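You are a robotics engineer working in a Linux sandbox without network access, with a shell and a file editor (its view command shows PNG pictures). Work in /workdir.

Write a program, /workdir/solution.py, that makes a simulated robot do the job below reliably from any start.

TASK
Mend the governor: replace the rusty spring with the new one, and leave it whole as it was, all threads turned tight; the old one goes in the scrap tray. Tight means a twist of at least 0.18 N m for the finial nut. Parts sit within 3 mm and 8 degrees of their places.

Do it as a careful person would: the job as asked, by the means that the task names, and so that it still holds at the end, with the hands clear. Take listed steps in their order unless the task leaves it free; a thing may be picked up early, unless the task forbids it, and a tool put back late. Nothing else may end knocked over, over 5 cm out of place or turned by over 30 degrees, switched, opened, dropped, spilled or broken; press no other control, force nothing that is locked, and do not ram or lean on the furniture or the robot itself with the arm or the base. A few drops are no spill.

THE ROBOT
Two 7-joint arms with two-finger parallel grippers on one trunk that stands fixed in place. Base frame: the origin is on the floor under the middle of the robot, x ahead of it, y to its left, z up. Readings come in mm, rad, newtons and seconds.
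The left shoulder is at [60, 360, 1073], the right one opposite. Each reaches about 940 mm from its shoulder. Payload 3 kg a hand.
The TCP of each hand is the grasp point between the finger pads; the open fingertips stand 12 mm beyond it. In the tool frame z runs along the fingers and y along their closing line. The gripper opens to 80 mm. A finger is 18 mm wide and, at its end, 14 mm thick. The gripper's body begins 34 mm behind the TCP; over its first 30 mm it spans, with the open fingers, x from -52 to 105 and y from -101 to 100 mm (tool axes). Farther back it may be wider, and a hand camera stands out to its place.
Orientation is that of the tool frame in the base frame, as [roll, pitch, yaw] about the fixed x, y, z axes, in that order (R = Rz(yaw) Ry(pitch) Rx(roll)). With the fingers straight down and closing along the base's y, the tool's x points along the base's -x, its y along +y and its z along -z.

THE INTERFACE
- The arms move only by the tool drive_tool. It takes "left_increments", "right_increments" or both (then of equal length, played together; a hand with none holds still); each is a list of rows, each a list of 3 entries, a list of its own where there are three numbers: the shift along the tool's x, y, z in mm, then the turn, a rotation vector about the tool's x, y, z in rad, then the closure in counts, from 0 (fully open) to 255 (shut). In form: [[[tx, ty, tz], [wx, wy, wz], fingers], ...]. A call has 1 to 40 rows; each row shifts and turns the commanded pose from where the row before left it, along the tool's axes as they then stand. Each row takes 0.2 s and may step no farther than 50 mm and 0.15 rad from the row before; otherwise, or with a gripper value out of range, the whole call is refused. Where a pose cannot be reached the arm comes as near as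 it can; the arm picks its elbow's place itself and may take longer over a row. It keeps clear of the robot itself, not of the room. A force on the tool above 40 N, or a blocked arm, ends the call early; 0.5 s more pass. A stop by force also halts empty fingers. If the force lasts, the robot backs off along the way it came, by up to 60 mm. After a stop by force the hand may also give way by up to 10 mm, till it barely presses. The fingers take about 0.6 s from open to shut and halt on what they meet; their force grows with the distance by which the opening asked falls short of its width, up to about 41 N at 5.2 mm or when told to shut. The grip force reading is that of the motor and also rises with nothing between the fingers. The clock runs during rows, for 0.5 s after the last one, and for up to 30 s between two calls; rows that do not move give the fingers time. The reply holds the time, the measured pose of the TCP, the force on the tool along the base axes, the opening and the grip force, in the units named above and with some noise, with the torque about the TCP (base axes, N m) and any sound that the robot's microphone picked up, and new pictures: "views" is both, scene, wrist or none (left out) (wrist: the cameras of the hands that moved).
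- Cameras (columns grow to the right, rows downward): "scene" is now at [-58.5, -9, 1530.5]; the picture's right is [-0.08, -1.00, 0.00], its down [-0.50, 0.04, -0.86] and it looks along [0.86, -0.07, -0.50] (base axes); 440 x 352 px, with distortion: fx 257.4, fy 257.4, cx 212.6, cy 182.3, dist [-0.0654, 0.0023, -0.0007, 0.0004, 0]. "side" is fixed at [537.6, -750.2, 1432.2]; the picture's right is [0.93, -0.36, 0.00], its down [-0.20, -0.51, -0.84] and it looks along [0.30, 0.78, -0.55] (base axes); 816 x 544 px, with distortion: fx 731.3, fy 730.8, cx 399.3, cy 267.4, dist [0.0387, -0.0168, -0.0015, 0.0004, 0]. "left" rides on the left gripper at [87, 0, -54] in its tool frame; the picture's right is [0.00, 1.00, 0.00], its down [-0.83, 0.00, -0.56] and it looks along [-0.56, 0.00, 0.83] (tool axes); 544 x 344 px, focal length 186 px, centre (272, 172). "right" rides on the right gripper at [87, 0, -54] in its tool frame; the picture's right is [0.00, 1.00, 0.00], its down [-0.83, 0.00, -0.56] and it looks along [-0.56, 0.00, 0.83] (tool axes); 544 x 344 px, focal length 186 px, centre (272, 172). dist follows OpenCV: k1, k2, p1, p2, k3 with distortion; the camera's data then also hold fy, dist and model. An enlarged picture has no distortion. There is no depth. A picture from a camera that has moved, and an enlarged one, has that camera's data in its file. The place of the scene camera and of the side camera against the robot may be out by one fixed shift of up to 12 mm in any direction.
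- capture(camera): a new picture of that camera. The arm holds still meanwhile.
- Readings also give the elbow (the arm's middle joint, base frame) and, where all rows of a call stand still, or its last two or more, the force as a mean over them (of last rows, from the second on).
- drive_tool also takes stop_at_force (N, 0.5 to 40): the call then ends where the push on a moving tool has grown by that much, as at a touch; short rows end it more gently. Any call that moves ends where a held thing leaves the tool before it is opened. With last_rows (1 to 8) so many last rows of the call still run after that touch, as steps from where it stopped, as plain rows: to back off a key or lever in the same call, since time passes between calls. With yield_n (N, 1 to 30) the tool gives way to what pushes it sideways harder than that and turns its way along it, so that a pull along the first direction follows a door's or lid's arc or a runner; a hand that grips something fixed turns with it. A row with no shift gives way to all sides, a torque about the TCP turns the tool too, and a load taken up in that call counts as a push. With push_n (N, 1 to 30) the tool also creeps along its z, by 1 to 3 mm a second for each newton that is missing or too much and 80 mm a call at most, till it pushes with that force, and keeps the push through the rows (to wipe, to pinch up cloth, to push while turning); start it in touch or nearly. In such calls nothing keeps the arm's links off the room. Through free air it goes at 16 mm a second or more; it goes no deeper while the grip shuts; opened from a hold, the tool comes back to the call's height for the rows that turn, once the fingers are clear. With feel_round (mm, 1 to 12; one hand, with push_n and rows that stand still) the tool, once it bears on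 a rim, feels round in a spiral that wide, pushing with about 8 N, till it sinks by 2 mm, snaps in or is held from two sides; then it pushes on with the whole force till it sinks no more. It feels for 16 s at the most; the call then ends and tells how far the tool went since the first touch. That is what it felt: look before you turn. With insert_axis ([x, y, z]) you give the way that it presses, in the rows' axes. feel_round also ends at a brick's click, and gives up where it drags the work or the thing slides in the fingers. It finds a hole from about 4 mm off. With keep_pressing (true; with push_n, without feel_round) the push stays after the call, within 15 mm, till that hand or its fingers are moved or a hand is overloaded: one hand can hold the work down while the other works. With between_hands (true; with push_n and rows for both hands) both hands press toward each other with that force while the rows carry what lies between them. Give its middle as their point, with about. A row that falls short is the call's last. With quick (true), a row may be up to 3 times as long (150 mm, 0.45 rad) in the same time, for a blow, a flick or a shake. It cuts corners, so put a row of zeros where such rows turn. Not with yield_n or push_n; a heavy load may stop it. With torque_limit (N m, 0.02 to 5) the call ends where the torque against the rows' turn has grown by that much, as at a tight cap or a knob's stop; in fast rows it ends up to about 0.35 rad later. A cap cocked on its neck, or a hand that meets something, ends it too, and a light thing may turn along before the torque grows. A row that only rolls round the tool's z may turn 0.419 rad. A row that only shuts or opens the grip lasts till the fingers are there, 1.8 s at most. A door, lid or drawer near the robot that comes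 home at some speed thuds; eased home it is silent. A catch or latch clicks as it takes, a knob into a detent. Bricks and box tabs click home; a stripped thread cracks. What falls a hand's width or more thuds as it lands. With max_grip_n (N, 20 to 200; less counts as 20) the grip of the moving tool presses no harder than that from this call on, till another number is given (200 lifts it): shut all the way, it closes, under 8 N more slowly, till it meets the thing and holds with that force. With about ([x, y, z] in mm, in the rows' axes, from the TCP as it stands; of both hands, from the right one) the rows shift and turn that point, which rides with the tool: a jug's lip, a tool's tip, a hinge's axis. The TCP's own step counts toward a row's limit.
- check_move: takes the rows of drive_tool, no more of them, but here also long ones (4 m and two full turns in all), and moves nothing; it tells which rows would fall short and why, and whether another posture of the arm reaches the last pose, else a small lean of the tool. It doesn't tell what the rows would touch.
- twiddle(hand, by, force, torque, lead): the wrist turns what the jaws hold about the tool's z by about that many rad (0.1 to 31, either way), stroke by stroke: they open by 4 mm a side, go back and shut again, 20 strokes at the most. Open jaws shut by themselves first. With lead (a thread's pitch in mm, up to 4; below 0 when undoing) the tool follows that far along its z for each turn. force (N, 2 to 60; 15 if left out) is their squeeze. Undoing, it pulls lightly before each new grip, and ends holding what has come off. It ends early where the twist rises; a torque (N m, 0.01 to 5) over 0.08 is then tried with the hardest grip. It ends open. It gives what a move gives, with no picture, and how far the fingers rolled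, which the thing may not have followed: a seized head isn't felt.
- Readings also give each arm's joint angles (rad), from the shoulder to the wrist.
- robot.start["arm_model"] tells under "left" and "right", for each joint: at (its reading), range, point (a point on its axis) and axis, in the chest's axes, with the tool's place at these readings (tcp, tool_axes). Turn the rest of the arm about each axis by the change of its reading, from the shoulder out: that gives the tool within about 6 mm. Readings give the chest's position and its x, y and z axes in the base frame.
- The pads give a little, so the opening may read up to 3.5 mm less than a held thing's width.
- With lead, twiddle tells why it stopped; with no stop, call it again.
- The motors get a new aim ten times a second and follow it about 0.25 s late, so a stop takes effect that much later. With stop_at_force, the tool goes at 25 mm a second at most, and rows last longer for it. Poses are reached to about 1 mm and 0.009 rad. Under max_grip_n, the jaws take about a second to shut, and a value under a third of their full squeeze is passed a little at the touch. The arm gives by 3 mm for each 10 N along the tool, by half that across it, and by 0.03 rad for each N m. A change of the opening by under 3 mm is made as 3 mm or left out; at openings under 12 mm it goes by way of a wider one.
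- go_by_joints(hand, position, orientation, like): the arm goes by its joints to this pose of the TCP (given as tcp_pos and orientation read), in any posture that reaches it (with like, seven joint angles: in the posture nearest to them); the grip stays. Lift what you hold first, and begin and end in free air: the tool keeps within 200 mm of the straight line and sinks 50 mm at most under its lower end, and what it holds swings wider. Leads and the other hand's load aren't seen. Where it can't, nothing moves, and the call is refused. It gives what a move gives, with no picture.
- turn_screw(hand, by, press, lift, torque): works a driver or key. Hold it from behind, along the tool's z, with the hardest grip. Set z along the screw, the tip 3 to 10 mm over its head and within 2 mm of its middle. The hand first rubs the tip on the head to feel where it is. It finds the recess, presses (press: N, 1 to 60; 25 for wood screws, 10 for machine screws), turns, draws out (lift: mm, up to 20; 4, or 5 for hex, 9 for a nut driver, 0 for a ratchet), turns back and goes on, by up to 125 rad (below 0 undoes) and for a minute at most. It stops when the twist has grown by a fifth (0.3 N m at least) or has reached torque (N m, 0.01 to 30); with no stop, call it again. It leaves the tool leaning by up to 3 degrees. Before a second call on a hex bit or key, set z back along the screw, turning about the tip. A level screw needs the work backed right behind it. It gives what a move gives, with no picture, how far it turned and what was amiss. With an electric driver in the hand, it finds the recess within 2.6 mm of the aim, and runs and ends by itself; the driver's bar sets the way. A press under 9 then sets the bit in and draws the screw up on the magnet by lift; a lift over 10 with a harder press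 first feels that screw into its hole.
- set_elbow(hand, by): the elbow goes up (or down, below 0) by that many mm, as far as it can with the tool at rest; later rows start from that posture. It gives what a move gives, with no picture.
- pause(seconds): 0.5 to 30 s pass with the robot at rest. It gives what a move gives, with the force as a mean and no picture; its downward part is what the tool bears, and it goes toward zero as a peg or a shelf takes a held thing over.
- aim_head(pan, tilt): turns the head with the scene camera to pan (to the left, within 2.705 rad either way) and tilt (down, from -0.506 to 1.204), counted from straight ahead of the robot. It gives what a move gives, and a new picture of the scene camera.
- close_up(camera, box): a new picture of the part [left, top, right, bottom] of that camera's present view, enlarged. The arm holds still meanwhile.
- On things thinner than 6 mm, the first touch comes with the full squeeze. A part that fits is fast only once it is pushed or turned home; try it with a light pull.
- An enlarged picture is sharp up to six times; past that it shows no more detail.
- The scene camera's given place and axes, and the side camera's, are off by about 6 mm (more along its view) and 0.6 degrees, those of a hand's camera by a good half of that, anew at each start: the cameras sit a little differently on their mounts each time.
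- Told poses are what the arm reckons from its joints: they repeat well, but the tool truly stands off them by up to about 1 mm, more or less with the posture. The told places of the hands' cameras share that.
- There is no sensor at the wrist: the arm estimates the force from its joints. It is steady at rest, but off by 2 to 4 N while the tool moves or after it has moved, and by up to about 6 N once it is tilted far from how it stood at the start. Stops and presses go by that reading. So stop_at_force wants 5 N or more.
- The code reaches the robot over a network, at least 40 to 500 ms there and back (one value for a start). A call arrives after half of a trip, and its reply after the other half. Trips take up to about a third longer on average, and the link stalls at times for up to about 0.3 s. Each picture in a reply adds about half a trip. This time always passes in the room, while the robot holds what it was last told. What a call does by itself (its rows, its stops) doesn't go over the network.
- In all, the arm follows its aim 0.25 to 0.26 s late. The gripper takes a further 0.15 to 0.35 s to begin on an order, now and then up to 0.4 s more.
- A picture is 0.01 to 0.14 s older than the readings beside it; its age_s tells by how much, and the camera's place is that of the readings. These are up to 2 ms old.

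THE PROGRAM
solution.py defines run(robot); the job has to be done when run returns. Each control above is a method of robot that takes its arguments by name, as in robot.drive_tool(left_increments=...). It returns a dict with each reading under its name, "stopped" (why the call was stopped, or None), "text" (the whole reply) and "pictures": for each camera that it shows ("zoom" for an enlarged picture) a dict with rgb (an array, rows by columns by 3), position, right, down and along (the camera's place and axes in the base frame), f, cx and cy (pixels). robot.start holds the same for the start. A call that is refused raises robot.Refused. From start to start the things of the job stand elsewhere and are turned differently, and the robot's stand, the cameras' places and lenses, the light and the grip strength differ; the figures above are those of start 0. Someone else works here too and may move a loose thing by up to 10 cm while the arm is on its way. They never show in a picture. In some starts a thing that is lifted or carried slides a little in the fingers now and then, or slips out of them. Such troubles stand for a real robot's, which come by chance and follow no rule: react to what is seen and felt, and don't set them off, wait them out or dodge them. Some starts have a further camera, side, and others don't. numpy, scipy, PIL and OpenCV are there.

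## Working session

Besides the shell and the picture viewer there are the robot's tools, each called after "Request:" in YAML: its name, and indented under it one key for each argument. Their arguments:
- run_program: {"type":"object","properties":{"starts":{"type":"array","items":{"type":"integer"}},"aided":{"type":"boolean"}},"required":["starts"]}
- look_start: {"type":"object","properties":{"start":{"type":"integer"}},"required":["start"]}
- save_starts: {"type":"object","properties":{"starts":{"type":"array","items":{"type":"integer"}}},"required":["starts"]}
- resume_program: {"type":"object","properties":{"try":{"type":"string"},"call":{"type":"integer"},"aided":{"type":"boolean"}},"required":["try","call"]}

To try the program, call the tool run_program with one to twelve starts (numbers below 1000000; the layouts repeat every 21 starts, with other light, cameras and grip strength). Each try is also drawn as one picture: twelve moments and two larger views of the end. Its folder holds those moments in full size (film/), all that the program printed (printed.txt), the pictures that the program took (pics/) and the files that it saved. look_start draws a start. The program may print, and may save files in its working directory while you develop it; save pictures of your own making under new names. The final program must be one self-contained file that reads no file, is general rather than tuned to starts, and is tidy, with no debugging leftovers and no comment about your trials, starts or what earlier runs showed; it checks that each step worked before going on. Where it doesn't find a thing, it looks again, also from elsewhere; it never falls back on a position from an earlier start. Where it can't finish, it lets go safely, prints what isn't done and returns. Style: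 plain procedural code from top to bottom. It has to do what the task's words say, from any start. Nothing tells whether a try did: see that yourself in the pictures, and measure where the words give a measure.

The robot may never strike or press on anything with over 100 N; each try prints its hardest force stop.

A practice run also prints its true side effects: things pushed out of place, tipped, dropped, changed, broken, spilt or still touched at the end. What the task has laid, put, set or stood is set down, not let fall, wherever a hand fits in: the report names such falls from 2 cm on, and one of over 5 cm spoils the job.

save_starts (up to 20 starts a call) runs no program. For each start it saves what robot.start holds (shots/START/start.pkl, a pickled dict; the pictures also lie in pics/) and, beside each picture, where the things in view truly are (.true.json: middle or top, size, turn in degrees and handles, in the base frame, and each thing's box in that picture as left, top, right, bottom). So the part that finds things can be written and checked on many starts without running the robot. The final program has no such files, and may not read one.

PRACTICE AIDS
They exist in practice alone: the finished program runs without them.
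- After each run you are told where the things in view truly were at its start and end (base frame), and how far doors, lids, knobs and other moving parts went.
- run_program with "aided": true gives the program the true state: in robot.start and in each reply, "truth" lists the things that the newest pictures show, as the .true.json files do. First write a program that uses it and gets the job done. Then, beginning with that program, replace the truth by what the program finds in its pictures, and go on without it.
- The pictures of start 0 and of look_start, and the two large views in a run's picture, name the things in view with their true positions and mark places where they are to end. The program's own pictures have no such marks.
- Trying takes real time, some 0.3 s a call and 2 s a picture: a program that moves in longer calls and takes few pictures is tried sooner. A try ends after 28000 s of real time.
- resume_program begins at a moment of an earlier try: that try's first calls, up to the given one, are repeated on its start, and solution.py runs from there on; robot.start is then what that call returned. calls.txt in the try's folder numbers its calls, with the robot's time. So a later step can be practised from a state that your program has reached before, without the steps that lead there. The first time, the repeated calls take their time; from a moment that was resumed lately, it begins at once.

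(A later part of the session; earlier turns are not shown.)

Request:
run_program:
  starts: [1000,1001,1002,1003,1004,1005,1006,1007,1008,1009,1010,1011]
  aided: false

```text
start 1000: the program ran to its end; ended at 792 s after 279 calls; force stops 0; side effects: none; picture: runs/076_start1000/film.png
truly, at the start (base frame, mm): spring middle [383.0, -10.0, 754.0], turned -165.0 degrees; governor sleeve middle [445.0, -100.0, 850.0], turned -180.0 degrees; three-ball governor head middle [445.0, -105.0, 886.0], turned -180.0 degrees; finial nut middle [445.0, -100.0, 925.0], turned -180.0 degrees; rusty spring middle [445.0, -100.0, 826.0], turned -180.0 degrees; scrap tray top [595.0, -35.0, 744.0], turned -180.0 degrees; leaflet middle [445.0, -393.0, 873.0], turned -174.0 degrees
truly, at the end (base frame, mm): spring middle [445.0, -100.0, 826.0], turned -154.0 degrees; governor sleeve middle [445.0, -100.0, 850.0], turned -122.0 degrees; three-ball governor head middle [445.0, -105.0, 886.0], turned 179.0 degrees; finial nut middle [445.0, -100.0, 925.0], turned -43.0 degrees; rusty spring middle [591.0, -35.0, 758.0], turned -57.0 degrees; scrap tray top [595.0, -35.0, 744.0], turned -180.0 degrees; leaflet middle [445.0, -393.0, 873.0], turned -174.0 degrees
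truly, parts that move: brown card box right side turns from 90 (shut) to 0 (open) degrees: 0 at the start, 0 to 0 on the way, 0 at the end; brown card box right back ear turns from 90 (shut) to 0 (open) degrees: 0 at the start, 0 to 0 on the way, 0 at the end; brown card box right front ear turns from 90 (shut) to 0 (open) degrees: -0 at the start, -0 to -0 on the way, -0 at the end; brown card box right lid wing turns from 90 (shut) to 0 (open) degrees: 0 at the start, 0 to 0 on the way, 0 at the end; brown card box inner wall turns from 90 (shut) to 0 (open) degrees: 0 at the start, 0 to 0 on the way, 0 at the end
The governor is mended.

start 1001: the program ran to its end; ended at 804 s after 303 calls; force stops 0; side effects: none; picture: runs/076_start1001/film.png
truly, at the start (base frame, mm): spring middle [679.0, -53.0, 751.0], turned 86.0 degrees; governor sleeve middle [750.0, -105.0, 850.0], turned -90.0 degrees; three-ball governor head middle [755.0, -105.0, 886.0], turned -90.0 degrees; finial nut middle [750.0, -105.0, 925.0], turned -90.0 degrees; rusty spring middle [750.0, -105.0, 826.0], turned -90.0 degrees; scrap tray top [685.0, 45.0, 744.0], turned -90.0 degrees; peg board middle [715.0, -260.0, 750.0], turned -90.0 degrees; pressure gauge middle [600.0, 164.0, 749.0], turned -82.0 degrees; brown card box right front ear middle [630.0, 252.0, 741.0], turned to -0.0 degrees (shut 90.0, open 0.0)
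truly, at the end (base frame, mm): spring middle [750.0, -105.0, 826.0], turned -8.0 degrees; governor sleeve middle [750.0, -105.0, 850.0], turned -140.0 degrees; three-ball governor head middle [755.0, -105.0, 886.0], turned -90.0 degrees; finial nut middle [750.0, -105.0, 925.0], turned -10.0 degrees; rusty spring middle [683.0, 37.0, 758.0], turned -1.0 degrees; scrap tray top [685.0, 45.0, 744.0], turned -90.0 degrees
truly, parts that move: brown card box right front ear turns from 90 (shut) to 0 (open) degrees: -0 at the start, -0 to -0 on the way, -0 at the end; brown card box right side turns from 90 (shut) to 0 (open) degrees: 0 at the start, 0 to 0 on the way, 0 at the end; brown card box right back ear turns from 90 (shut) to 0 (open) degrees: 0 at the start, 0 to 0 on the way, 0 at the end; brown card box right lid wing turns from 90 (shut) to 0 (open) degrees: 0 at the start, 0 to 0 on the way, 0 at the end; brown card box front wall turns from 90 (shut) to 0 (open) degrees: -0 at the start, -0 to -0 on the way, -0 at the end; brown card box inner wall turns from 90 (shut) to 0 (open) degrees: 0 at the start, 0 to 0 on the way, 0 at the end
The new spring is not in the fingers.
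The governor is mended.

start 1002: the program ran to its end; ended at 798 s after 288 calls; force stops 0; side effects: none; picture: runs/076_start1002/film.png
truly, at the start (base frame, mm): spring middle [420.0, -35.0, 762.0], turned 45.0 degrees; governor sleeve middle [545.0, -100.0, 850.0], turned -180.0 degrees; three-ball governor head middle [545.0, -105.0, 886.0], turned -180.0 degrees; finial nut middle [545.0, -100.0, 925.0], turned -180.0 degrees; rusty spring middle [545.0, -100.0, 826.0], turned -180.0 degrees; scrap tray top [695.0, -35.0, 744.0], turned -180.0 degrees; leaflet middle [548.0, -386.0, 873.0], turned -178.0 degrees; scrap tray middle [695.0, -35.0, 752.0], turned -180.0 degrees
truly, at the end (base frame, mm): spring middle [545.0, -100.0, 826.0], turned -5.0 degrees; governor sleeve middle [545.0, -100.0, 850.0], turned 40.0 degrees; three-ball governor head middle [550.0, -97.0, 886.0], turned -58.0 degrees; finial nut middle [545.0, -100.0, 925.0], turned -70.0 degrees; rusty spring middle [687.0, -33.0, 758.0], turned -32.0 degrees; scrap tray top [695.0, -35.0, 744.0], turned 180.0 degrees
truly, parts that move: brown card box right side turns from 90 (shut) to 0 (open) degrees: 0 at the start, 0 to 0 on the way, 0 at the end; brown card box right back ear turns from 90 (shut) to 0 (open) degrees: 0 at the start, 0 to 0 on the way, 0 at the end; brown card box right front ear turns from 90 (shut) to 0 (open) degrees: -0 at the start, -0 to -0 on the way, -0 at the end; brown card box right lid wing turns from 90 (shut) to 0 (open) degrees: 0 at the start, 0 to 0 on the way, 0 at the end
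The head is not in the fingers.
The governor is mended.

start 1003: the program ran to its end; ended at 798 s after 265 calls; force stops 0; side effects: none; picture: runs/076_start1003/film.png
truly, at the start (base frame, mm): spring middle [638.0, -60.0, 751.0], turned -48.0 degrees; governor sleeve middle [750.0, 95.0, 850.0], turned -90.0 degrees; three-ball governor head middle [755.0, 95.0, 886.0], turned -90.0 degrees; finial nut middle [750.0, 95.0, 925.0], turned -90.0 degrees; rusty spring middle [750.0, 95.0, 826.0], turned -90.0 degrees; scrap tray top [620.0, 95.0, 744.0], turned -7.0 degrees; pressure gauge middle [600.0, 364.0, 749.0], turned -82.0 degrees; steam whistle middle [691.0, 363.0, 749.0], turned -100.0 degrees; red handwheel middle [775.0, 360.0, 749.0], turned -90.0 degrees; brown card box right front ear middle [630.0, 452.0, 741.0], turned to -0.0 degrees (shut 90.0, open 0.0)
truly, at the end (base frame, mm): spring middle [750.0, 95.0, 826.0], turned 69.0 degrees; governor sleeve middle [750.0, 95.0, 850.0], turned 71.0 degrees; three-ball governor head middle [755.0, 94.0, 886.0], turned -90.0 degrees; finial nut middle [750.0, 95.0, 925.0], turned 71.0 degrees; rusty spring middle [614.0, 94.0, 758.0], turned -91.0 degrees; scrap tray top [620.0, 95.0, 744.0], turned -7.0 degrees
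truly, parts that move: brown card box right front ear turns from 90 (shut) to 0 (open) degrees: -0 at the start, -0 to -0 on the way, -0 at the end; brown card box right side turns from 90 (shut) to 0 (open) degrees: 0 at the start, 0 to 0 on the way, 0 at the end; brown card box right back ear turns from 90 (shut) to 0 (open) degrees: 0 at the start, 0 to 0 on the way, 0 at the end; brown card box front wall turns from 90 (shut) to 0 (open) degrees: -0 at the start, -0 to -0 on the way, -0 at the end; brown card box right lid wing turns from 90 (shut) to 0 (open) degrees: 0 at the start, 0 to 0 on the way, 0 at the end
The governor is mended.

start 1004: the program ran to its end; ended at 831 s after 280 calls; force stops 0; side effects: none; picture: runs/076_start1004/film.png
truly, at the start (base frame, mm): spring middle [649.0, -130.0, 754.0], turned 32.0 degrees; governor sleeve middle [545.0, -100.0, 850.0], turned -180.0 degrees; three-ball governor head middle [545.0, -105.0, 886.0], turned -180.0 degrees; finial nut middle [545.0, -100.0, 925.0], turned -180.0 degrees; rusty spring middle [545.0, -100.0, 826.0], turned -180.0 degrees; scrap tray top [577.0, 4.0, 744.0], turned -99.0 degrees; leaflet middle [556.0, -356.0, 873.0], turned 178.0 degrees; scrap tray middle [577.0, 4.0, 752.0], turned -99.0 degrees
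truly, at the end (base frame, mm): spring middle [545.0, -100.0, 826.0], turned 41.0 degrees; governor sleeve middle [545.0, -100.0, 850.0], turned -180.0 degrees; three-ball governor head middle [545.0, -106.0, 886.0], turned 179.0 degrees; finial nut middle [545.0, -100.0, 925.0], turned -136.0 degrees; rusty spring middle [572.0, 11.0, 758.0], turned -137.0 degrees; scrap tray top [577.0, 4.0, 744.0], turned -98.0 degrees
truly, parts that move: brown card box right side turns from 90 (shut) to 0 (open) degrees: 0 at the start, 0 to 0 on the way, 0 at the end; brown card box right back ear turns from 90 (shut) to 0 (open) degrees: 0 at the start, 0 to 0 on the way, 0 at the end; brown card box right front ear turns from 90 (shut) to 0 (open) degrees: -0 at the start, -0 to -0 on the way, -0 at the end; brown card box right lid wing turns from 90 (shut) to 0 (open) degrees: 0 at the start, 0 to 0 on the way, 0 at the end; brown card box front wall turns from 90 (shut) to 0 (open) degrees: -0 at the start, -0 to -0 on the way, -0 at the end; brown card box wall top turns from 90 (shut) to 0 (open) degrees: -0 at the start, -0 to -0 on the way, -0 at the end
The governor is mended.

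start 1005: the program ran to its end; ended at 833 s after 314 calls; force stops 0; side effects: none; picture: runs/076_start1005/film.png
truly, at the start (base frame, mm): spring middle [738.0, 29.0, 762.0], turned 31.0 degrees; governor sleeve middle [750.0, -5.0, 850.0], turned -90.0 degrees; three-ball governor head middle [755.0, -5.0, 886.0], turned -90.0 degrees; finial nut middle [750.0, -5.0, 925.0], turned -90.0 degrees; rusty spring middle [750.0, -5.0, 826.0], turned -90.0 degrees; scrap tray top [615.0, -8.0, 744.0], turned -165.0 degrees; pressure gauge middle [600.0, 264.0, 749.0], turned -82.0 degrees; steam whistle middle [691.0, 263.0, 749.0], turned -100.0 degrees; brown card box right front ear middle [630.0, 352.0, 741.0], turned to -0.0 degrees (shut 90.0, open 0.0)
truly, at the end (base frame, mm): spring middle [750.0, -6.0, 826.0], turned 39.0 degrees; governor sleeve middle [750.0, -5.0, 850.0], turned -21.0 degrees; three-ball governor head middle [755.0, -6.0, 886.0], turned -91.0 degrees; finial nut middle [750.0, -5.0, 925.0], turned -4.0 degrees; rusty spring middle [610.0, -8.0, 758.0], turned 167.0 degrees; scrap tray top [615.0, -8.0, 744.0], turned -165.0 degrees
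truly, parts that move: brown card box right front ear turns from 90 (shut) to 0 (open) degrees: -0 at the start, -0 to -0 on the way, -0 at the end; brown card box right side turns from 90 (shut) to 0 (open) degrees: 0 at the start, 0 to 0 on the way, 0 at the end; brown card box right back ear turns from 90 (shut) to 0 (open) degrees: 0 at the start, 0 to 0 on the way, 0 at the end; brown card box front wall turns from 90 (shut) to 0 (open) degrees: -0 at the start, -0 to -0 on the way, -0 at the end
The head is not in the fingers.
The governor is mended.

start 1006: the program ran to its end; ended at 869 s after 319 calls; force stops 0; side effects: none; picture: runs/076_start1006/film.png
truly, at the start (base frame, mm): spring middle [562.0, -50.0, 754.0], turned 109.0 degrees; governor sleeve middle [750.0, -5.0, 850.0], turned -90.0 degrees; three-ball governor head middle [755.0, -5.0, 886.0], turned -90.0 degrees; finial nut middle [750.0, -5.0, 925.0], turned -90.0 degrees; rusty spring middle [750.0, -5.0, 826.0], turned -90.0 degrees; scrap tray top [685.0, 145.0, 744.0], turned -90.0 degrees
truly, at the end (base frame, mm): spring middle [750.0, -5.0, 826.0], turned 129.0 degrees; governor sleeve middle [750.0, -5.0, 850.0], turned -150.0 degrees; three-ball governor head middle [755.0, -5.0, 886.0], turned -91.0 degrees; finial nut middle [750.0, -5.0, 925.0], turned 144.0 degrees; rusty spring middle [685.0, 138.0, 758.0], turned 49.0 degrees; scrap tray top [685.0, 145.0, 744.0], turned -90.0 degrees
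truly, parts that move: brown card box right side turns from 90 (shut) to 0 (open) degrees: 0 at the start, 0 to 0 on the way, 0 at the end; brown card box right back ear turns from 90 (shut) to 0 (open) degrees: 0 at the start, 0 to 0 on the way, 0 at the end; brown card box right front ear turns from 90 (shut) to 0 (open) degrees: -0 at the start, -0 to -0 on the way, -0 at the end; brown card box right lid wing turns from 90 (shut) to 0 (open) degrees: 0 at the start, 0 to 0 on the way, 0 at the end; brown card box front wall turns from 90 (shut) to 0 (open) degrees: -0 at the start, -0 to -0 on the way, -0 at the end
The governor is mended.

start 1007: the program ran to its end; ended at 764 s after 281 calls; force stops 0; side effects: none; picture: runs/076_start1007/film.png
truly, at the start (base frame, mm): spring middle [659.0, 32.0, 762.0], turned 94.0 degrees; governor sleeve middle [750.0, 195.0, 850.0], turned -90.0 degrees; three-ball governor head middle [755.0, 195.0, 886.0], turned -90.0 degrees; finial nut middle [750.0, 195.0, 925.0], turned -90.0 degrees; rusty spring middle [750.0, 195.0, 826.0], turned -90.0 degrees; scrap tray top [639.0, 172.0, 744.0], turned 98.0 degrees; pressure gauge middle [600.0, 464.0, 749.0], turned -82.0 degrees; peg board middle [693.0, 50.0, 750.0], turned -89.0 degrees; scrap tray middle [639.0, 172.0, 752.0], turned 98.0 degrees
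truly, at the end (base frame, mm): spring middle [750.0, 195.0, 826.0], turned 147.0 degrees; governor sleeve middle [750.0, 195.0, 850.0], turned -94.0 degrees; three-ball governor head middle [756.0, 195.0, 886.0], turned -90.0 degrees; finial nut middle [750.0, 195.0, 925.0], turned 30.0 degrees; rusty spring middle [636.0, 168.0, 758.0], turned -40.0 degrees; scrap tray top [639.0, 172.0, 744.0], turned 98.0 degrees
truly, parts that move: brown card box right side turns from 90 (shut) to 0 (open) degrees: 0 at the start, 0 to 0 on the way, 0 at the end; brown card box right front ear turns from 90 (shut) to 0 (open) degrees: -0 at the start, -0 to -0 on the way, -0 at the end; brown card box right back ear turns from 90 (shut) to 0 (open) degrees: 0 at the start, 0 to 0 on the way, 0 at the end; brown card box right lid wing turns from 90 (shut) to 0 (open) degrees: 0 at the start, 0 to 0 on the way, 0 at the end; brown card box inner wall turns from 90 (shut) to 0 (open) degrees: 0 at the start, 0 to 0 on the way, 0 at the end; brown card box wall top turns from 90 (shut) to 0 (open) degrees: -0 at the start, -0 to -0 on the way, -0 at the end
The sleeve is not in the fingers.
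The governor is mended.

start 1008: the program ran to its end; ended at 966 s after 294 calls; force stops 0; side effects: none; picture: runs/076_start1008/film.png
truly, at the start (base frame, mm): spring middle [866.0, -128.0, 751.0], turned -88.0 degrees; governor sleeve middle [800.0, -155.0, 850.0], turned -90.0 degrees; three-ball governor head middle [805.0, -155.0, 886.0], turned -90.0 degrees; finial nut middle [800.0, -155.0, 925.0], turned -90.0 degrees; rusty spring middle [800.0, -155.0, 826.0], turned -90.0 degrees; scrap tray top [735.0, -5.0, 744.0], turned -90.0 degrees; peg board middle [765.0, -310.0, 750.0], turned -90.0 degrees
truly, at the end (base frame, mm): spring middle [872.0, -168.0, 751.0], turned -86.0 degrees; governor sleeve middle [637.0, -244.0, 750.0], turned -8.0 degrees; three-ball governor head middle [668.0, -149.0, 766.0], turned -90.0 degrees; finial nut middle [710.0, -233.0, 753.0], turned 179.0 degrees; rusty spring middle [735.0, -1.0, 758.0], turned 114.0 degrees; scrap tray top [735.0, -5.0, 744.0], turned -90.0 degrees
truly, parts that move: brown card box right side turns from 90 (shut) to 0 (open) degrees: 0 at the start, 0 to 0 on the way, 0 at the end; brown card box right back ear turns from 90 (shut) to 0 (open) degrees: 0 at the start, 0 to 0 on the way, 0 at the end; brown card box right front ear turns from 90 (shut) to 0 (open) degrees: -0 at the start, -0 to -0 on the way, -0 at the end; brown card box right lid wing turns from 90 (shut) to 0 (open) degrees: 0 at the start, 0 to 0 on the way, 0 at the end; brown card box inner wall turns from 90 (shut) to 0 (open) degrees: 0 at the start, 0 to 0 on the way, 0 at the end; brown card box front wall turns from 90 (shut) to 0 (open) degrees: -0 at the start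, -0 to -0 on the way, -0 at the end
Stopped: neither hand finds a way to the new spring. Not done: new spring to the spindle, sleeve to the spindle, head to the spindle, nut to the spindle

start 1009: the program ran to its end; ended at 931 s after 310 calls; force stops 0; side effects: none; picture: runs/076_start1009/film.png
truly, at the start (base frame, mm): spring middle [498.0, 7.0, 754.0], turned -159.0 degrees; governor sleeve middle [495.0, -100.0, 850.0], turned -180.0 degrees; three-ball governor head middle [495.0, -105.0, 886.0], turned -180.0 degrees; finial nut middle [495.0, -100.0, 925.0], turned -180.0 degrees; rusty spring middle [495.0, -100.0, 826.0], turned -180.0 degrees; scrap tray top [645.0, -35.0, 744.0], turned -180.0 degrees; leaflet middle [489.0, -432.0, 873.0], turned -178.0 degrees; pressure gauge middle [764.0, 50.0, 749.0], turned -172.0 degrees
truly, at the end (base frame, mm): spring middle [495.0, -100.0, 826.0], turned -170.0 degrees; governor sleeve middle [495.0, -100.0, 850.0], turned 114.0 degrees; three-ball governor head middle [490.0, -97.0, 886.0], turned 60.0 degrees; finial nut middle [495.0, -100.0, 925.0], turned -120.0 degrees; rusty spring middle [640.0, -34.0, 758.0], turned 0.0 degrees; scrap tray top [645.0, -35.0, 744.0], turned -180.0 degrees
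truly, parts that move: brown card box right side turns from 90 (shut) to 0 (open) degrees: 0 at the start, 0 to 0 on the way, 0 at the end; brown card box right back ear turns from 90 (shut) to 0 (open) degrees: 0 at the start, 0 to 0 on the way, 0 at the end; brown card box right front ear turns from 90 (shut) to 0 (open) degrees: -0 at the start, -0 to -0 on the way, -0 at the end; brown card box right lid wing turns from 90 (shut) to 0 (open) degrees: 0 at the start, 0 to 0 on the way, 0 at the end
The head is not in the fingers.
The governor is mended.

start 1010: the program ran to its end; ended at 567 s after 205 calls; force stops 0; side effects: none; picture: runs/076_start1010/film.png
truly, at the start (base frame, mm): spring middle [413.0, -196.0, 754.0], turned 47.0 degrees; governor sleeve middle [495.0, -150.0, 850.0], turned -180.0 degrees; three-ball governor head middle [495.0, -155.0, 886.0], turned -180.0 degrees; finial nut middle [495.0, -150.0, 925.0], turned -180.0 degrees; rusty spring middle [495.0, -150.0, 826.0], turned -180.0 degrees; scrap tray top [645.0, -85.0, 744.0], turned -180.0 degrees; leaflet middle [502.0, -423.0, 873.0], turned -177.0 degrees
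truly, at the end (base frame, mm): spring middle [495.0, -150.0, 826.0], turned -32.0 degrees; governor sleeve middle [402.0, 14.0, 750.0], turned -163.0 degrees; three-ball governor head middle [501.0, -17.0, 766.0], turned -170.0 degrees; finial nut middle [417.0, -60.0, 753.0], turned -128.0 degrees; rusty spring middle [641.0, -81.0, 758.0], turned -38.0 degrees; scrap tray top [645.0, -85.0, 744.0], turned -180.0 degrees; peg board middle [340.0, -115.0, 750.0], turned -180.0 degrees; scrap tray middle [645.0, -85.0, 752.0], turned -180.0 degrees; pressure gauge middle [764.0, 0.0, 749.0], turned -172.0 degrees
truly, parts that move: brown card box right side turns from 90 (shut) to 0 (open) degrees: 0 at the start, 0 to 0 on the way, 0 at the end; brown card box right back ear turns from 90 (shut) to 0 (open) degrees: 0 at the start, 0 to 0 on the way, 0 at the end; brown card box right front ear turns from 90 (shut) to 0 (open) degrees: -0 at the start, -0 to -0 on the way, -0 at the end; brown card box right lid wing turns from 90 (shut) to 0 (open) degrees: 0 at the start, 0 to 0 on the way, 0 at the end
The sleeve is not in the fingers.
Stopped: the sleeve is nowhere to be seen. Not done: sleeve to the spindle, head to the spindle, nut to the spindle

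start 1011: the program ran to its end; ended at 915 s after 330 calls; force stops 0; side effects: none; picture: runs/076_start1011/film.png
truly, at the start (base frame, mm): spring middle [606.0, -161.0, 751.0], turned 32.0 degrees; governor sleeve middle [545.0, -100.0, 850.0], turned -180.0 degrees; three-ball governor head middle [545.0, -105.0, 886.0], turned -180.0 degrees; finial nut middle [545.0, -100.0, 925.0], turned -180.0 degrees; rusty spring middle [545.0, -100.0, 826.0], turned -180.0 degrees; scrap tray top [551.0, 23.0, 744.0], turned 48.0 degrees; leaflet middle [551.0, -426.0, 873.0], turned -177.0 degrees; scrap tray middle [551.0, 23.0, 752.0], turned 48.0 degrees
truly, at the end (base frame, mm): spring middle [545.0, -100.0, 826.0], turned 57.0 degrees; governor sleeve middle [545.0, -100.0, 850.0], turned 161.0 degrees; three-ball governor head middle [545.0, -105.0, 886.0], turned 180.0 degrees; finial nut middle [545.0, -100.0, 925.0], turned 21.0 degrees; rusty spring middle [558.0, 30.0, 758.0], turned 143.0 degrees; scrap tray top [551.0, 23.0, 744.0], turned 48.0 degrees
truly, parts that move: brown card box right side turns from 90 (shut) to 0 (open) degrees: 0 at the start, 0 to 0 on the way, 0 at the end; brown card box right back ear turns from 90 (shut) to 0 (open) degrees: 0 at the start, 0 to 0 on the way, 0 at the end; brown card box right front ear turns from 90 (shut) to 0 (open) degrees: -0 at the start, -0 to -0 on the way, -0 at the end; brown card box right lid wing turns from 90 (shut) to 0 (open) degrees: 0 at the start, 0 to 0 on the way, 0 at the end
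The governor is mended.
```

```bash
cd /workdir && sed -n 520,1100p solution.py
```

```text
    """The head's balls look the same when it is turned over; its hubs tell which way round it lies."""
    balls, (flange, neck, top) = shape_of("head")
    sights = [sight(view, "brass", [flange, top], [*balls, neck]) for view in views]
    for seen in sights:
        seen.layers[..., 0] = 0

    def hubs_found(pose):
        return fit(sights, lambda state, view: shifted(pose, state), [0.7] * 3, (1.5, 1))[1]

    turned = head @ pose_at(2 * BALL_CENTRES[0, 2] * UP, (np.pi, 0, 0))
    return turned if hubs_found(turned) > hubs_found(head) + 0.01 else head


def lying_pose(name, views, spot):
    """How the thing lies near this spot of the bench, and how well the views bear that out."""
    thing, tumbled = THINGS[name], []
    guesses = [resting(name, spot + 2 * UP, heading, tilt) for tilt in thing.rests
               for heading in range(0, 360 if tilt else thing.period or 1, 20 if thing.period else 30)]
    if name == "head" and views:
        turns = product(range(0, 360, 20), range(15, 170, 15), range(0, 120, 30))
        tumbled = slid_onto_brass(views, [resting(name, spot + 2 * UP, *turn) for turn in turns])[:25]
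        guesses = slid_onto_brass(views, guesses)
    pose, found = best_pose(name, views, guesses, [6, 6, 5, 0, 0, 0.3])
    flat = best_pose(name, views, [shifted(pose, (spot[2] - lowest_of(name, pose)) * UP)], [3, 3, 0, 0, 0, 0.1])
    propped = best_pose(name, views, [pose, *tumbled], [2, 2, 2, 0.15, 0.15, 0.1])
    pose, found = max((flat, 0.12), ((pose, found), 0.08), (propped, 0), key=lambda trial: trial[0][1] + trial[1])[0]
    return right_way_up(views, pose) if name == "head" and found else pose, found


def rough_governor(views, foot):
    """The governor's foot near this one and the turn of its head, from where the views show brass."""
    grid = foot + lattice(np.arange(-24, 25, 3), np.arange(-24, 25, 3), np.arange(-45, 46, 4)).reshape(-1, 3)
    images = [cv2.GaussianBlur(tint(view, "brass"), (0, 0), 3) for view in views]

    def brass(offset):
        return np.mean([sampled(image, pixels(view, grid + offset)) for view, image in zip(views, images)], axis=0)

    yaws = np.radians(np.arange(0, 120, 6))
    heads = [pose_at(UP * THINGS["head"].seat, UP * yaw) for yaw in yaws]
    scores = [np.prod([brass(ball) for ball in carried(head, BALL_CENTRES)], axis=0) for head in heads]
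    turn, cell = np.unravel_index(np.argmax(scores * brass(UP * SPINDLE_TIP)), (len(yaws), len(grid)))
    return pose_at(grid[cell], UP * (yaws[turn] - np.radians(30)))


def fit_with_camera(views, colour, pieces, covers, pose, spread):
    """Fits a model's place and yaw together with the camera's true seat on the hand."""
    def place(state, view):
        camera = view.told @ pose_at(state[4:7], state[7:])
        return view.pose @ np.linalg.inv(camera) @ pose @ pose_at(state[:3], UP * state[3])

    sights = [sight(view, colour, pieces, covers) for view in views]
    state, found = fit(sights, place, [*spread, 4, 4, 4, 0.005, 0.005, 0.005], (9, 7, 5, 3, 2, 1, 1))
    return pose @ pose_at(state[:3], UP * state[3]), pose_at(state[4:7], state[7:]), found


# ---------------------------------------------------------------- the bench around the governor

def rays(view, places):
    directions = np.column_stack([(places - view.centre) / view.f, np.ones(len(places))]) @ view.pose[:3, :3].T
    return directions / np.linalg.norm(directions, axis=1, keepdims=True)


def marked_points(first, second):
    """The places of marks that can be followed from one picture to a second, taken close by."""
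    one, two = (np.uint8(np.clip(110 * view.rgb.mean(2) / view.rgb.mean(), 0, 255)) for view in (first, second))
    marks = cv2.goodFeaturesToTrack(one, 900, 0.01, 3)
    there = cv2.calcOpticalFlowPyrLK(one, two, marks, None, winSize=(9, 9), maxLevel=3)[0]
    back = cv2.calcOpticalFlowPyrLK(two, one, there, None, winSize=(9, 9), maxLevel=3)[0]
    steady = np.linalg.norm(back - marks, axis=2)[:, 0] < 0.4
    u, v = rays(first, marks[steady, 0]), rays(second, there[steady, 0])
    base, normal = second.pose[:3, 3] - first.pose[:3, 3], np.cross(u, v)
    square = (normal ** 2).sum(1) + 1e-12
    depth = (np.cross(base, v) * normal).sum(1) / square
    good = (square > 0.04 ** 2) & (depth > 0) & (np.abs(normal @ base) / np.sqrt(square) < 0.004 * depth)
    return first.pose[:3, 3] + u[good] * depth[good, None]


def tall_things(pairs, stand):
    """Balls that cover what rises from the bench around the governor, such as the leaflet."""
    points = np.vstack([marked_points(*pair) for pair in pairs])
    distance, height = np.linalg.norm((points - stand[:3, 3])[:, :2], axis=1), points[:, 2] - stand[2, 3]
    points = points[(distance > 90) & (distance < 520) & (height > 60) & (height < 300)]
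    points = points[cKDTree(points).query_ball_point(points, 35, return_length=True) >= 5]
    return np.vstack([balls_at(np.unique(np.round(points / 6), axis=0) * 6, 10.0), board_through(points, stand[2, 3])])


def board_through(points, bench):
    """Balls that fill a flat board, such as the leaflet, on which many of the points lie."""
    if len(points) < 20:
        return np.zeros((0, 4))
    trios = points[np.random.default_rng(0).integers(len(points), size=(400, 3))]
    normals = np.cross(trios[:, 1] - trios[:, 0], trios[:, 2] - trios[:, 0])
    steep = np.linalg.norm(normals[:, :2], axis=1, keepdims=True) > np.abs(normals[:, 2:])
    normals /= np.linalg.norm(normals, axis=1, keepdims=True) + 1e-9
    on_board = steep & (np.abs(np.einsum("tpi,ti->tp", points - trios[:, :1], normals)) < 5)
    marks = points[on_board[on_board.sum(1).argmax()]]
    if len(marks) < 15:
        return np.zeros((0, 4))
    centre = marks.mean(0)
    normal = np.linalg.svd(marks - centre)[2][2]
    across = np.cross(UP, normal) / np.linalg.norm(normal[:2])
    rising = np.cross(normal, across) / np.cross(normal, across)[2]
    sideways = (marks - centre) @ across
    grid = lattice(np.arange(sideways.min() - 40, sideways.max() + 50, 12), np.arange(0, 280, 11) + bench - centre[2])
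    return balls_at(centre + grid @ [across, rising], 10.0)


def seen_from_above(views, images, cells, covers=()):
    """The images' values at these cells, one layer for each view; nan where a view doesn't show the cell."""
    layers = []
    for view, image in zip(views, images):
        image = image.astype(np.float32)
        for cover in chain(view.covers, covers):
            hull = cv2.convexHull(np.int32(np.clip(pixels(view, cover), -9999, 9999).round()))
            cv2.fillConvexPoly(image, hull, float("nan"))
        layers.append(sampled(image, pixels(view, cells), np.nan))
    return np.array(layers)


def share_of(layers):
    return np.nansum(layers, axis=0) / np.maximum(np.isfinite(layers).sum(0), 1.5)


def bench_cells(job, height=0.0):
    steps = np.arange(-390, 391, 3)
    return job.stand[:3, 3] + lattice(steps, steps, [height])[:, :, 0]


def map_bench(job, views):
    """Notes how much bare bench there is around each cell, and where low things lie."""
    cells, covers = bench_cells(job), known_pieces(job)
    near = np.linalg.norm(cells - job.stand[:3, 3], axis=2) < 170
    greys = seen_from_above(views, [view.rgb.mean(2) for view in views], cells, covers)
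    colours = seen_from_above(views, [np.ptp(view.rgb, axis=2) / (view.rgb.max(2) + 0.05) for view in views], cells)
    shades = greys / np.array([np.nanmedian(grey[near]) for grey in greys])[:, None, None]
    plain = np.where(np.isfinite(greys), (colours < 0.14) & (shades > 0.6), np.nan)
    job.bare = 3 * ndimage.distance_transform_edt(ndimage.median_filter(share_of(plain) > 0.45, 3))
    job.clutter = balls_at(cells[::2, ::2][job.bare[::2, ::2] == 0] + 15 * UP, 5.0)


def likely_places(job, name, views, covers):
    """Spots on the bench where these views show the thing's colour; those first where it is new."""
    cells = bench_cells(job, 14)
    shares = (share_of(seen_from_above(each, [tint(view, THINGS[name].colour) for view in each], cells, hidden))
              for each, hidden in ((views, covers), (job.first_views, ())))
    now, before = (ndimage.gaussian_filter(share, 7 if name == "tray" else 2) for share in shares)
    peaks = (now == ndimage.maximum_filter(now, 13)) & (now > 0.08)
    spots, top = cells[peaks][np.argsort((0.8 * before - now)[peaks])], job.stand[:3, 3] + 200 * UP
    return [spot - 14 * UP for spot in spots if rod_gap(top, 0.93 * spot + 0.07 * top, 0, job.tall) > 0]


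def pulley_side(stand, views):
    """Of the three turns of the stand that suit the head, the one with light bolts on a dark plate."""
    greys = [view.rgb.min(2) / np.median(view.rgb) for view in views]
    bolts = BOLTS[:, None] + np.vstack([ring(2, 0, 4), ring(8, 0, 12)])

    def contrast(turn):
        shades = seen_from_above(views, greys, carried(turn, bolts))
        return np.nanmedian(shades[..., :4].mean(2) - np.median(shades[..., 4:], axis=2))

    return max((stand @ pose_at(turn=UP * np.radians(angle)) for angle in (0, 120, 240)), key=contrast)


# ---------------------------------------------------------------- moving

def call(job, control, **arguments):
    reply = getattr(job.robot, control)(**arguments)
    if "t" in reply:
        job.readings = reply
    return reply


def reading(job, name):
    return np.array(job.readings[f"{job.hand}_{name}"], float)


def tool_pose(job):
    return pose_at(reading(job, "tcp_pos"), Rotation.from_euler("xyz", reading(job, "orientation")).as_rotvec())


def way(start, goal, stride, spin=0.0):
    """Poses in even steps from start to goal; the hand rolls the way round that is nearest to spin."""
    first, last = leaning(-start[:3, 2]), leaning(-goal[:3, 2])
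    spin += wrapped(spin_of(goal) - spin_of(start) - spin)
    shift = goal[:3, 3] - start[:3, 3]
    count = int(max(np.linalg.norm(shift) / stride, (abs(spin) + np.linalg.norm(last - first)) / 0.13)) + 1
    return [pose_at(start[:3, 3] + part * shift, first + part * (last - first))
            @ hand_pose((0, 0, 0), np.degrees(spin_of(start) + part * spin), 0)
            for part in np.linspace(0, 1, count + 1)]


def rows_along(job, poses):
    steps = [np.linalg.inv(before) @ after for before, after in zip(poses, poses[1:])]
    return [[step[:3, 3].tolist(), Rotation.from_matrix(step[:3, :3]).as_rotvec().tolist(), job.arm.closure]
            for step in steps]


def drive(job, rows, **options):
    """Plays the rows and returns why they were stopped, or None."""
    for first in range(0, len(rows), 40):
        reply = call(job, "drive_tool", **{f"{job.hand}_increments": rows[first:first + 40]}, **options)
        if reply["stopped"]:
            return reply["stopped"]
    return None


def move_straight(job, goal, stride=20, **options):
    return drive(job, rows_along(job, way(tool_pose(job), goal, stride)), **options)


def closure_for(opening):
    return int(round(255 * (1 - opening / 80)))


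def set_opening(job, opening):
    job.arm.closure = closure_for(opening)
    drive(job, [[[0, 0, 0], [0, 0, 0], job.arm.closure]])


def rise(job, height, **options):
    return move_straight(job, shifted(tool_pose(job), height * UP), **options)


def shape_hand(job, opening):
    """Sets the empty hand's opening, after rising till nothing stands in the fingers' way."""
    sweep = np.concatenate([finger_boxes(width) for width in np.linspace(reading(job, "grip_width"), opening, 5)])
    for _ in range(4):
        if box_gap(sweep, seen_from(tool_pose(job), solids(job))) < 2:
            rise(job, 25, stop_at_force=10)
    set_opening(job, opening)


def within_reach(job, poses):
    """Asks the robot whether the arm would follow these poses, which begin at its present one."""
    keep = np.unique(np.linspace(0, len(poses) - 1, 40).round().astype(int))
    reply = job.robot.check_move(**{f"{job.hand}_increments": rows_along(job, [poses[i] for i in keep])})
    return not reply.get(f"{job.hand} hand would fall short")


def way_is_free(job, legs, things):
    """Follows the legs with the arm's model and tries hand, arm and load against the things.

    The first leg, which rises, may be as tight as its start; those that go across keep more room.
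    """
    joints, opening, room = reading(job, "joint angles")[None], float(reading(job, "grip_width")), [1.0]
    at_start = clearances(job, legs[0][0], joints[0], opening, things)
    for leg, needed in zip(legs, (np.minimum(at_start, 0) - 1, 6, 6, 6, -1)):
        for pose in leg[1:]:
            joints, room = postures(job.arm, pose[None], joints, 6, 0.0 if room[0] > 0.15 else 0.7)
            if room[0] < -0.3 or (clearances(job, pose, joints[0], opening, things) < needed).any():
                return False
            if job.held and gap_between(solid_of(job.held, pose @ job.in_hand), things) < np.max(needed):
                return False
    return True


def toward_shoulder(job, point):
    line = (job.arm.points[0] - point) * [1, 1, 0]
    return line / np.linalg.norm(line)


def raised(job, pose, level):
    """The pose lifted to this level at least, and drawn in as far as the arm's length then asks."""
    lifted = shifted(pose, UP * max(level - pose[2, 3], 0))
    before, after = (carried(each, -207 * UP) - job.arm.points[0] for each in (pose, lifted))
    flat_reach = np.sqrt(max(max(790 ** 2, before @ before) - after[2] ** 2, 0))
    return shifted(lifted, max(np.linalg.norm(after[:2]) - flat_reach, 0) * toward_shoulder(job, pose[:3, 3]))


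def plan_route(job, goal, onward):
    """Legs that go up, across and down to the goal, no higher than needed; None if there are none."""
    start, things, shoulder = tool_pose(job), solids(job), job.arm.points[0]
    joints, _ = natural_postures(job.arm, goal[None])
    spin = (joints[0, 6] - reading(job, "joint angles")[6]) * np.sign(job.arm.axes[6, 2])
    spin += wrapped(bearing(goal[:3, 3] - shoulder) - bearing(start[:3, 3] - shoulder))
    lowest = max(min(start[2, 3], goal[2, 3]), job.bench + 100)
    for draw, level in product((0, 100), np.arange(lowest, max(lowest, job.bench + 340) + 1, 30)):
        high = [raised(job, pose, level) for pose in (start, goal)]
        drawn = [shifted(pose, draw * toward_shoulder(job, pose[:3, 3])) for pose in high]
        stops = [start, high[0], *drawn, high[1], goal]
        stride = 20 if job.held or level < job.bench + 280 else 35
        legs = [way(stops[i], stops[i + 1], stride, spin if i == 2 else 0.0) for i in range(5)]
        poses = [start] + [pose for leg in legs + [way(goal, onward, 20)] for pose in leg[1:]]
        if way_is_free(job, legs, things) and within_reach(job, poses):
            return [leg for leg in legs if not np.allclose(leg[0], leg[-1], atol=1e-3)]
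    return None


def lift_elbow(job):
    """The elbow drifts aside as the hand rolls; this brings it back up."""
    joints, room = natural_postures(job.arm, tool_pose(job)[None])
    sunk = arm_chain(job.arm, joints)[1][0, 3] - arm_chain(job.arm, reading(job, "joint angles")[None])[1][0, 3]
    if room[0] > 0 and np.linalg.norm(sunk) > 70 and sunk[2] > 5:
        call(job, "set_elbow", hand=job.hand, by=float(sunk[2]))


def travel(job, goal, onward=None):
    """Goes through free air to the goal, if the arm could go onward from there; tells whether it arrived.

    After three knocks against something unseen it doesn't set out any more.
    """
    lift_elbow(job)
    legs = plan_route(job, goal, goal if onward is None else onward)
    if legs is None or job.knocks >= 3:
        return False
    for leg in legs:
        stop = drive(job, rows_along(job, leg))
        if stop:
            job.knocks += "left the tool" not in stop
            return False
    return np.linalg.norm(tool_pose(job)[:3, 3] - goal[:3, 3]) < 5


def ranked(job, poses, opening, things, lift=0.0, wishes=0.0):
    """The indices of the poses that the hand can take and rise from, the roomiest first."""
    poses = np.array(poses)
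    corners = box_corners(np.concatenate([HAND_BOXES, finger_boxes(opening)])).reshape(-1, 3)
    clear = np.flatnonzero((poses[:, 2, :3] @ corners.T).min(1) + poses[:, 2, 3] > job.bench + 1)
    if not len(clear):
        return []
    poses, wishes = poses[clear], np.broadcast_to(wishes, len(poses))[clear]
    joints, room = natural_postures(job.arm, poses)
    if lift:
        room = np.minimum(room, postures(job.arm, poses + pose_at(lift * UP) - np.eye(4), joints, 15)[1])
        things = np.vstack([things - [0, 0, drop, 0] for drop in range(0, 121, 15)])
        things = things[things[:, 2] > job.bench]
    gaps = np.array([clearances(job, pose, angles, opening, things).min() if spare > 0.03 else -1.0
                     for pose, angles, spare in zip(poses, joints, room)])
    roll = np.abs(joints[:, 6] - reading(job, "joint angles")[6])
    merit = np.sqrt(np.clip(gaps, 0, 15) / 15) + np.minimum(room, 0.5) * 1.5 - 0.05 * roll + wishes
    return [clear[i] for i in np.argsort(-merit) if gaps[i] > 0]


def take_arm(job, hand):
    job.hand, job.arm = hand, job.arms[hand]


def rest_arm(job):
    """Brings the hand up and back to a place before its own shoulder."""
    side = np.sign(job.arm.points[0, 1])
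    if not travel(job, hand_pose(job.arm.points[0] + [330, 20 * side, 190], 180, 0)):
        move_straight(job, raised(job, tool_pose(job), job.bench + 340), 10, stop_at_force=10)


def unwind(job):
    """If the shoulder has turned over on the way, the arm goes to its rest and there back into its usual posture."""
    swing, lift = reading(job, "joint angles")[:2]
    if abs(swing) > 1.7 and lift < 0:
        rest_arm(job)
        usual = natural_postures(job.arm, tool_pose(job)[None])[0][0]
        with suppress(job.robot.Refused):
            call(job, "go_by_joints", hand=job.hand, position=reading(job, "tcp_pos").tolist(),
                 orientation=reading(job, "orientation").tolist(), like=usual.tolist())


def change_arm(job, hand):
    if hand != job.hand:
        rest_arm(job)
        take_arm(job, hand)


def able_arms(job, ways, *arguments):
    """Changes in turn to each arm for which ways(job, ...) has something to offer, and yields there."""
    for hand in (job.main, job.helper):
        active = job.hand
        take_arm(job, hand)
        able = next(ways(job, *arguments), None)
        take_arm(job, active)
        if able:
            change_arm(job, hand)
            yield


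# ---------------------------------------------------------------- looking with the hand's camera

def eye_of(start, hand):
    """The hand's camera: its told seat on the tool, and the correction to that once it is known."""
    view = view_of(start["pictures"][hand])
    tool = pose_at(start[f"{hand}_tcp_pos"], Rotation.from_euler("xyz", start[f"{hand}_orientation"]).as_rotvec())
    return SimpleNamespace(seat=np.linalg.inv(tool) @ view.told, mount=np.eye(4), cast=view.cast, f=view.f,
                           centre=view.centre)


def camera_at(job, tool):
    eye = job.eyes[job.hand]
    return SimpleNamespace(pose=tool @ eye.seat @ eye.mount, f=eye.f, centre=eye.centre, dist=(0, 0))


def look(job, point=None, span=100):
    """A new view: all that the camera sees, or so many mm round the point, enlarged."""
    eye, tool = job.eyes[job.hand], tool_pose(job)
    if point is None:
        picture = call(job, "capture", camera=job.hand)["pictures"][job.hand]
    else:
        camera = camera_at(job, tool)
        depth = (point - camera.pose[:3, 3]) @ camera.pose[:3, 2]
        half = eye.centre * np.clip(span / 2 / depth * eye.f / eye.centre[1], 1 / 6, 0.9)
        middle = np.clip(pixels(camera, point), half, 2 * eye.centre - half)
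        box = np.concatenate([middle - half, middle + half]).astype(int).tolist()
        picture = call(job, "close_up", camera=job.hand, box=box)["pictures"]["zoom"]
    view = view_of(picture, eye.cast, eye.mount)
    view.covers = list(carried(tool, box_corners(finger_boxes(float(reading(job, "grip_width"))))))
    return view


def circle_over(job, centre, height):
    """Turns the hand over the centre so that its camera faces four ways, and yields at each."""
    toward = toward_shoulder(job, centre)
    sense = np.sign(job.arm.axes[6, 2])
    rolled = np.sign(reading(job, "joint angles")[6] - job.arm.limits[6].mean()) or 1
    for turn in rolled * sense * np.array([135, 45, -45, -135]):
        heading = np.degrees(bearing(toward)) - 45 * sense + turn
        if travel(job, hand_pose(centre + 70 * toward + height * UP, heading, 0)):
            yield


def span_of(name):
    return {"tray": 170, "head": 85}.get(name, 50)


def two_views(job, name, point, span):
    """Enlarged views of a thing at this point, from two sides that nothing hides."""
    things, views = solids(job, name), []
    heights = (170, 240) if name == "tray" else (90, 150, 230)
    poses = [hand_pose(point + back * toward_shoulder(job, point) + height * UP, heading, 0)
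             for back, height, heading in product((0, 70, 150), heights, range(0, 360, 30))]

    def worth(pose):
        camera = camera_at(job, pose)
        eye = camera.pose[:3, 3]
        line = (eye - point) / np.linalg.norm(eye - point)
        across, down = pixels(camera, point) / camera.centre - 1
        if abs(across) > 0.6 or not -0.7 < down < 0.1 or rod_gap(point + 35 * line, eye, 18, things) < 0:
            return -9.0
        apart = min([0.9] + [np.linalg.norm(line + rays(view, pixels(view, point)[None])) for view in views])
        hidden = max(-rod_gap(point + 15 * line, eye, 12, things), 0)
        return 3 * apart - np.linalg.norm(eye - point) / 150 - 2 * abs(line[2] - 0.8) - hidden / 12

    for _ in range(2):
        order = ranked(job, poses, float(reading(job, "grip_width")), solids(job), 0, [worth(pose) for pose in poses])
        if any(travel(job, poses[i]) for i in order[:5]):
            views.append(look(job, point, span))
    return views


def note(job, name, pose):
    """Notes a thing's pose, lifted as far as it would reach into the bench."""
    job.places[name] = shifted(pose, max(job.bench - lowest_of(name, pose), 0) * UP)


def seen_on_spindle(job, name):
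    """Looks whether a part that was lost over the spindle is on it, and notes it if so."""
    seat = seat_of(job, name)
    turns = np.arange(0, 2, 0.35) if name == "head" else [0]
    guesses = [seat @ pose_at(height * UP, turn * UP)
               for height, turn in product(np.arange(0, SPINDLE_TIP - THINGS[name].seat, 7), turns)]
    views = two_views(job, name, middle_of(name, seat), 120)
    pose, found = best_pose(name, views, guesses, [0.5, 0.5, 4, 0.02, 0.02, 0.2])
    if found > SURE and height_over_seat(job, name, pose) > -3:
        job.places[name] = pose
    return name in job.places


def find(job, name, views=()):
    """Seeks a thing, in these views first and then from other places, and notes its pose."""
    job.places.pop(name, None)
    for turn, offset in enumerate(((0, 0, 0), (-60, 90, 30), (-60, -90, 30), (0, 0, 0))):
        if job.lost_over_spindle and seen_on_spindle(job, name):
            return
        views = views or [look(job) for _ in circle_over(job, job.stand[:3, 3] + offset, 300)]
        if len(views) > 2:
            map_bench(job, views)
            for spot in likely_places(job, name, views, known_pieces(job) if turn < 3 else ())[:3]:
                pose, found = lying_pose(name, two_views(job, name, spot + 14 * UP, 45 + span_of(name)), spot)
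                if found > SURE:
                    note(job, name, pose)
                    return
        views = ()
    raise RuntimeError(f"the {name} is nowhere to be seen")


def learn_eye(job, name):
    """Finds how the helping hand's camera sits from a part whose pose is known; forgets that if it is gone."""
    pose = job.places[name]
    views = two_views(job, name, middle_of(name, pose), 110)
    _, mount, found = fit_with_camera(views, THINGS[name].colour, *shape_of(name), pose, [0.5, 0.5, 0.5, 0])
    if found > SURE / 2:
        job.eyes[job.hand].mount = mount
    else:
        del job.places[name]
    return name in job.places


def confirm(job, name):
    """Looks from where the hand is whether the thing is at its noted pose; corrects or forgets that."""
    pose = job.places.pop(name)
    job.lost_over_spindle, spread = on_spindle(job, pose), [4, 4, 0.3, 0, 0, 0.15]
    if job.lost_over_spindle:
        pose, spread = pose_at([*job.stand[:2, 3], pose[2, 3]], UP * bearing(pose[:3, 0])), [1, 1, 2.5, 0, 0, 0.1]
    view = look(job, middle_of(name, pose), 30 + span_of(name))
    if not job.lost_over_spindle:
        view.covers.append(carried(job.stand, drum(20, 42, 61)[:, [2, 0, 1]] + PULLEY_HEIGHT * UP))
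    pose, found = best_pose(name, [view], [pose], spread)
    if found > SURE - 0.1:
        note(job, name, pose)
    return name in job.places


def confirm_tray(job):
    """Looks from two sides whether the tray is still in its place, and seeks it if not."""
    tray, job.lost_over_spindle = job.places["tray"], False
    pose, found = best_pose("tray", two_views(job, "tray", middle_of("tray", tray), 215), [tray], [6, 6, 0, 0, 0, 0.1])
    if found > SURE:
        job.places["tray"] = pose
    else:
        find(job, "tray")


def fit_governor(job, views, stand):
    """Finds the whole governor's pose and the seat of the camera that took these views."""
    head, nut = pose_at(UP * THINGS["head"].seat, UP * np.radians(30)), pose_at(UP * THINGS["nut"].seat)
    (balls, hubs), (knobs, _) = shape_of("head"), shape_of("nut")
    pieces = [carried(head, ball) for ball in balls] + [carried(nut, knob) for knob in knobs]
    covers = [carried(head, hub) for hub in hubs] + [drum(13.5, 72, 120), drum(17.5, 64, 72)]
    job.stand, job.eyes[job.hand].mount, found = fit_with_camera(views, "brass", pieces, covers, stand, [5, 5, 10, 0.1])
    job.bench = job.stand[2, 3]
    return found


def survey(job, foot):
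    """Measures the governor near this foot and maps the bench; returns the views, or None if it isn't there."""
    job.stand, job.bench, job.tall = pose_at(foot), foot[2], balls_at(foot + 160 * UP, 70)
    pairs, close = [], []
    for _ in circle_over(job, foot, 335):
        high = look(job)
        move_straight(job, shifted(tool_pose(job), -45 * UP))
        pairs.append((high, look(job)))
        close.append(look(job, foot + 150 * UP, 110))
    if len(pairs) < 3 or fit_governor(job, close, rough_governor([high for high, _ in pairs], foot)) < SURE:
        return None
    views = job.first_views = [view for pair in pairs for view in pair]

    def make_map():
        for view in views:
            view.pose = view.told @ job.eyes[job.hand].mount
        job.stand = pulley_side(job.stand, views)
        job.tall = tall_things(pairs, job.stand)
        job.places = {name: seat_of(job, name) for name in ("rusty spring", "sleeve", "head", "nut")}
        map_bench(job, views)

    make_map()
    for tilt, height in ((0, 250), (48, 240)):
        poses = [hand_pose(job.stand[:3, 3] + height * UP, heading, tilt) for heading in range(0, 360, 10)]
        if any(travel(job, poses[i]) for i in ranked(job, poses, 80, solids(job))[:5]):
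            close.append(look(job, job.stand[:3, 3] + 150 * UP))
    fit_governor(job, close, job.stand)
    make_map()
    return views


def find_governor(job):
    """Spots the governor, chooses the arm that suits it and surveys it; looks round if it must."""
    views = [view_of(job.robot.start["pictures"][camera]) for camera in ("scene", "left", "right")]
    for pan in (0.5, -0.5, 0.0):
        foot, _ = spot_governor(views)
        job.bench = foot[2]
        job.main, job.helper = sorted(job.arms, key=lambda hand: abs(
            np.linalg.norm((foot - job.arms[hand].points[0])[:2]) - 690))
        take_arm(job, job.helper)
        change_arm(job, job.main)
        surveyed = survey(job, foot)
        if surveyed:
            return surveyed
        views.append(look(job))
        rest_arm(job)
        views.append(view_of(call(job, "aim_head", pan=pan, tilt=0.8)["pictures"]["scene"]))
    raise RuntimeError("the governor is nowhere to be seen")


# ---------------------------------------------------------------- choosing grips and places
```

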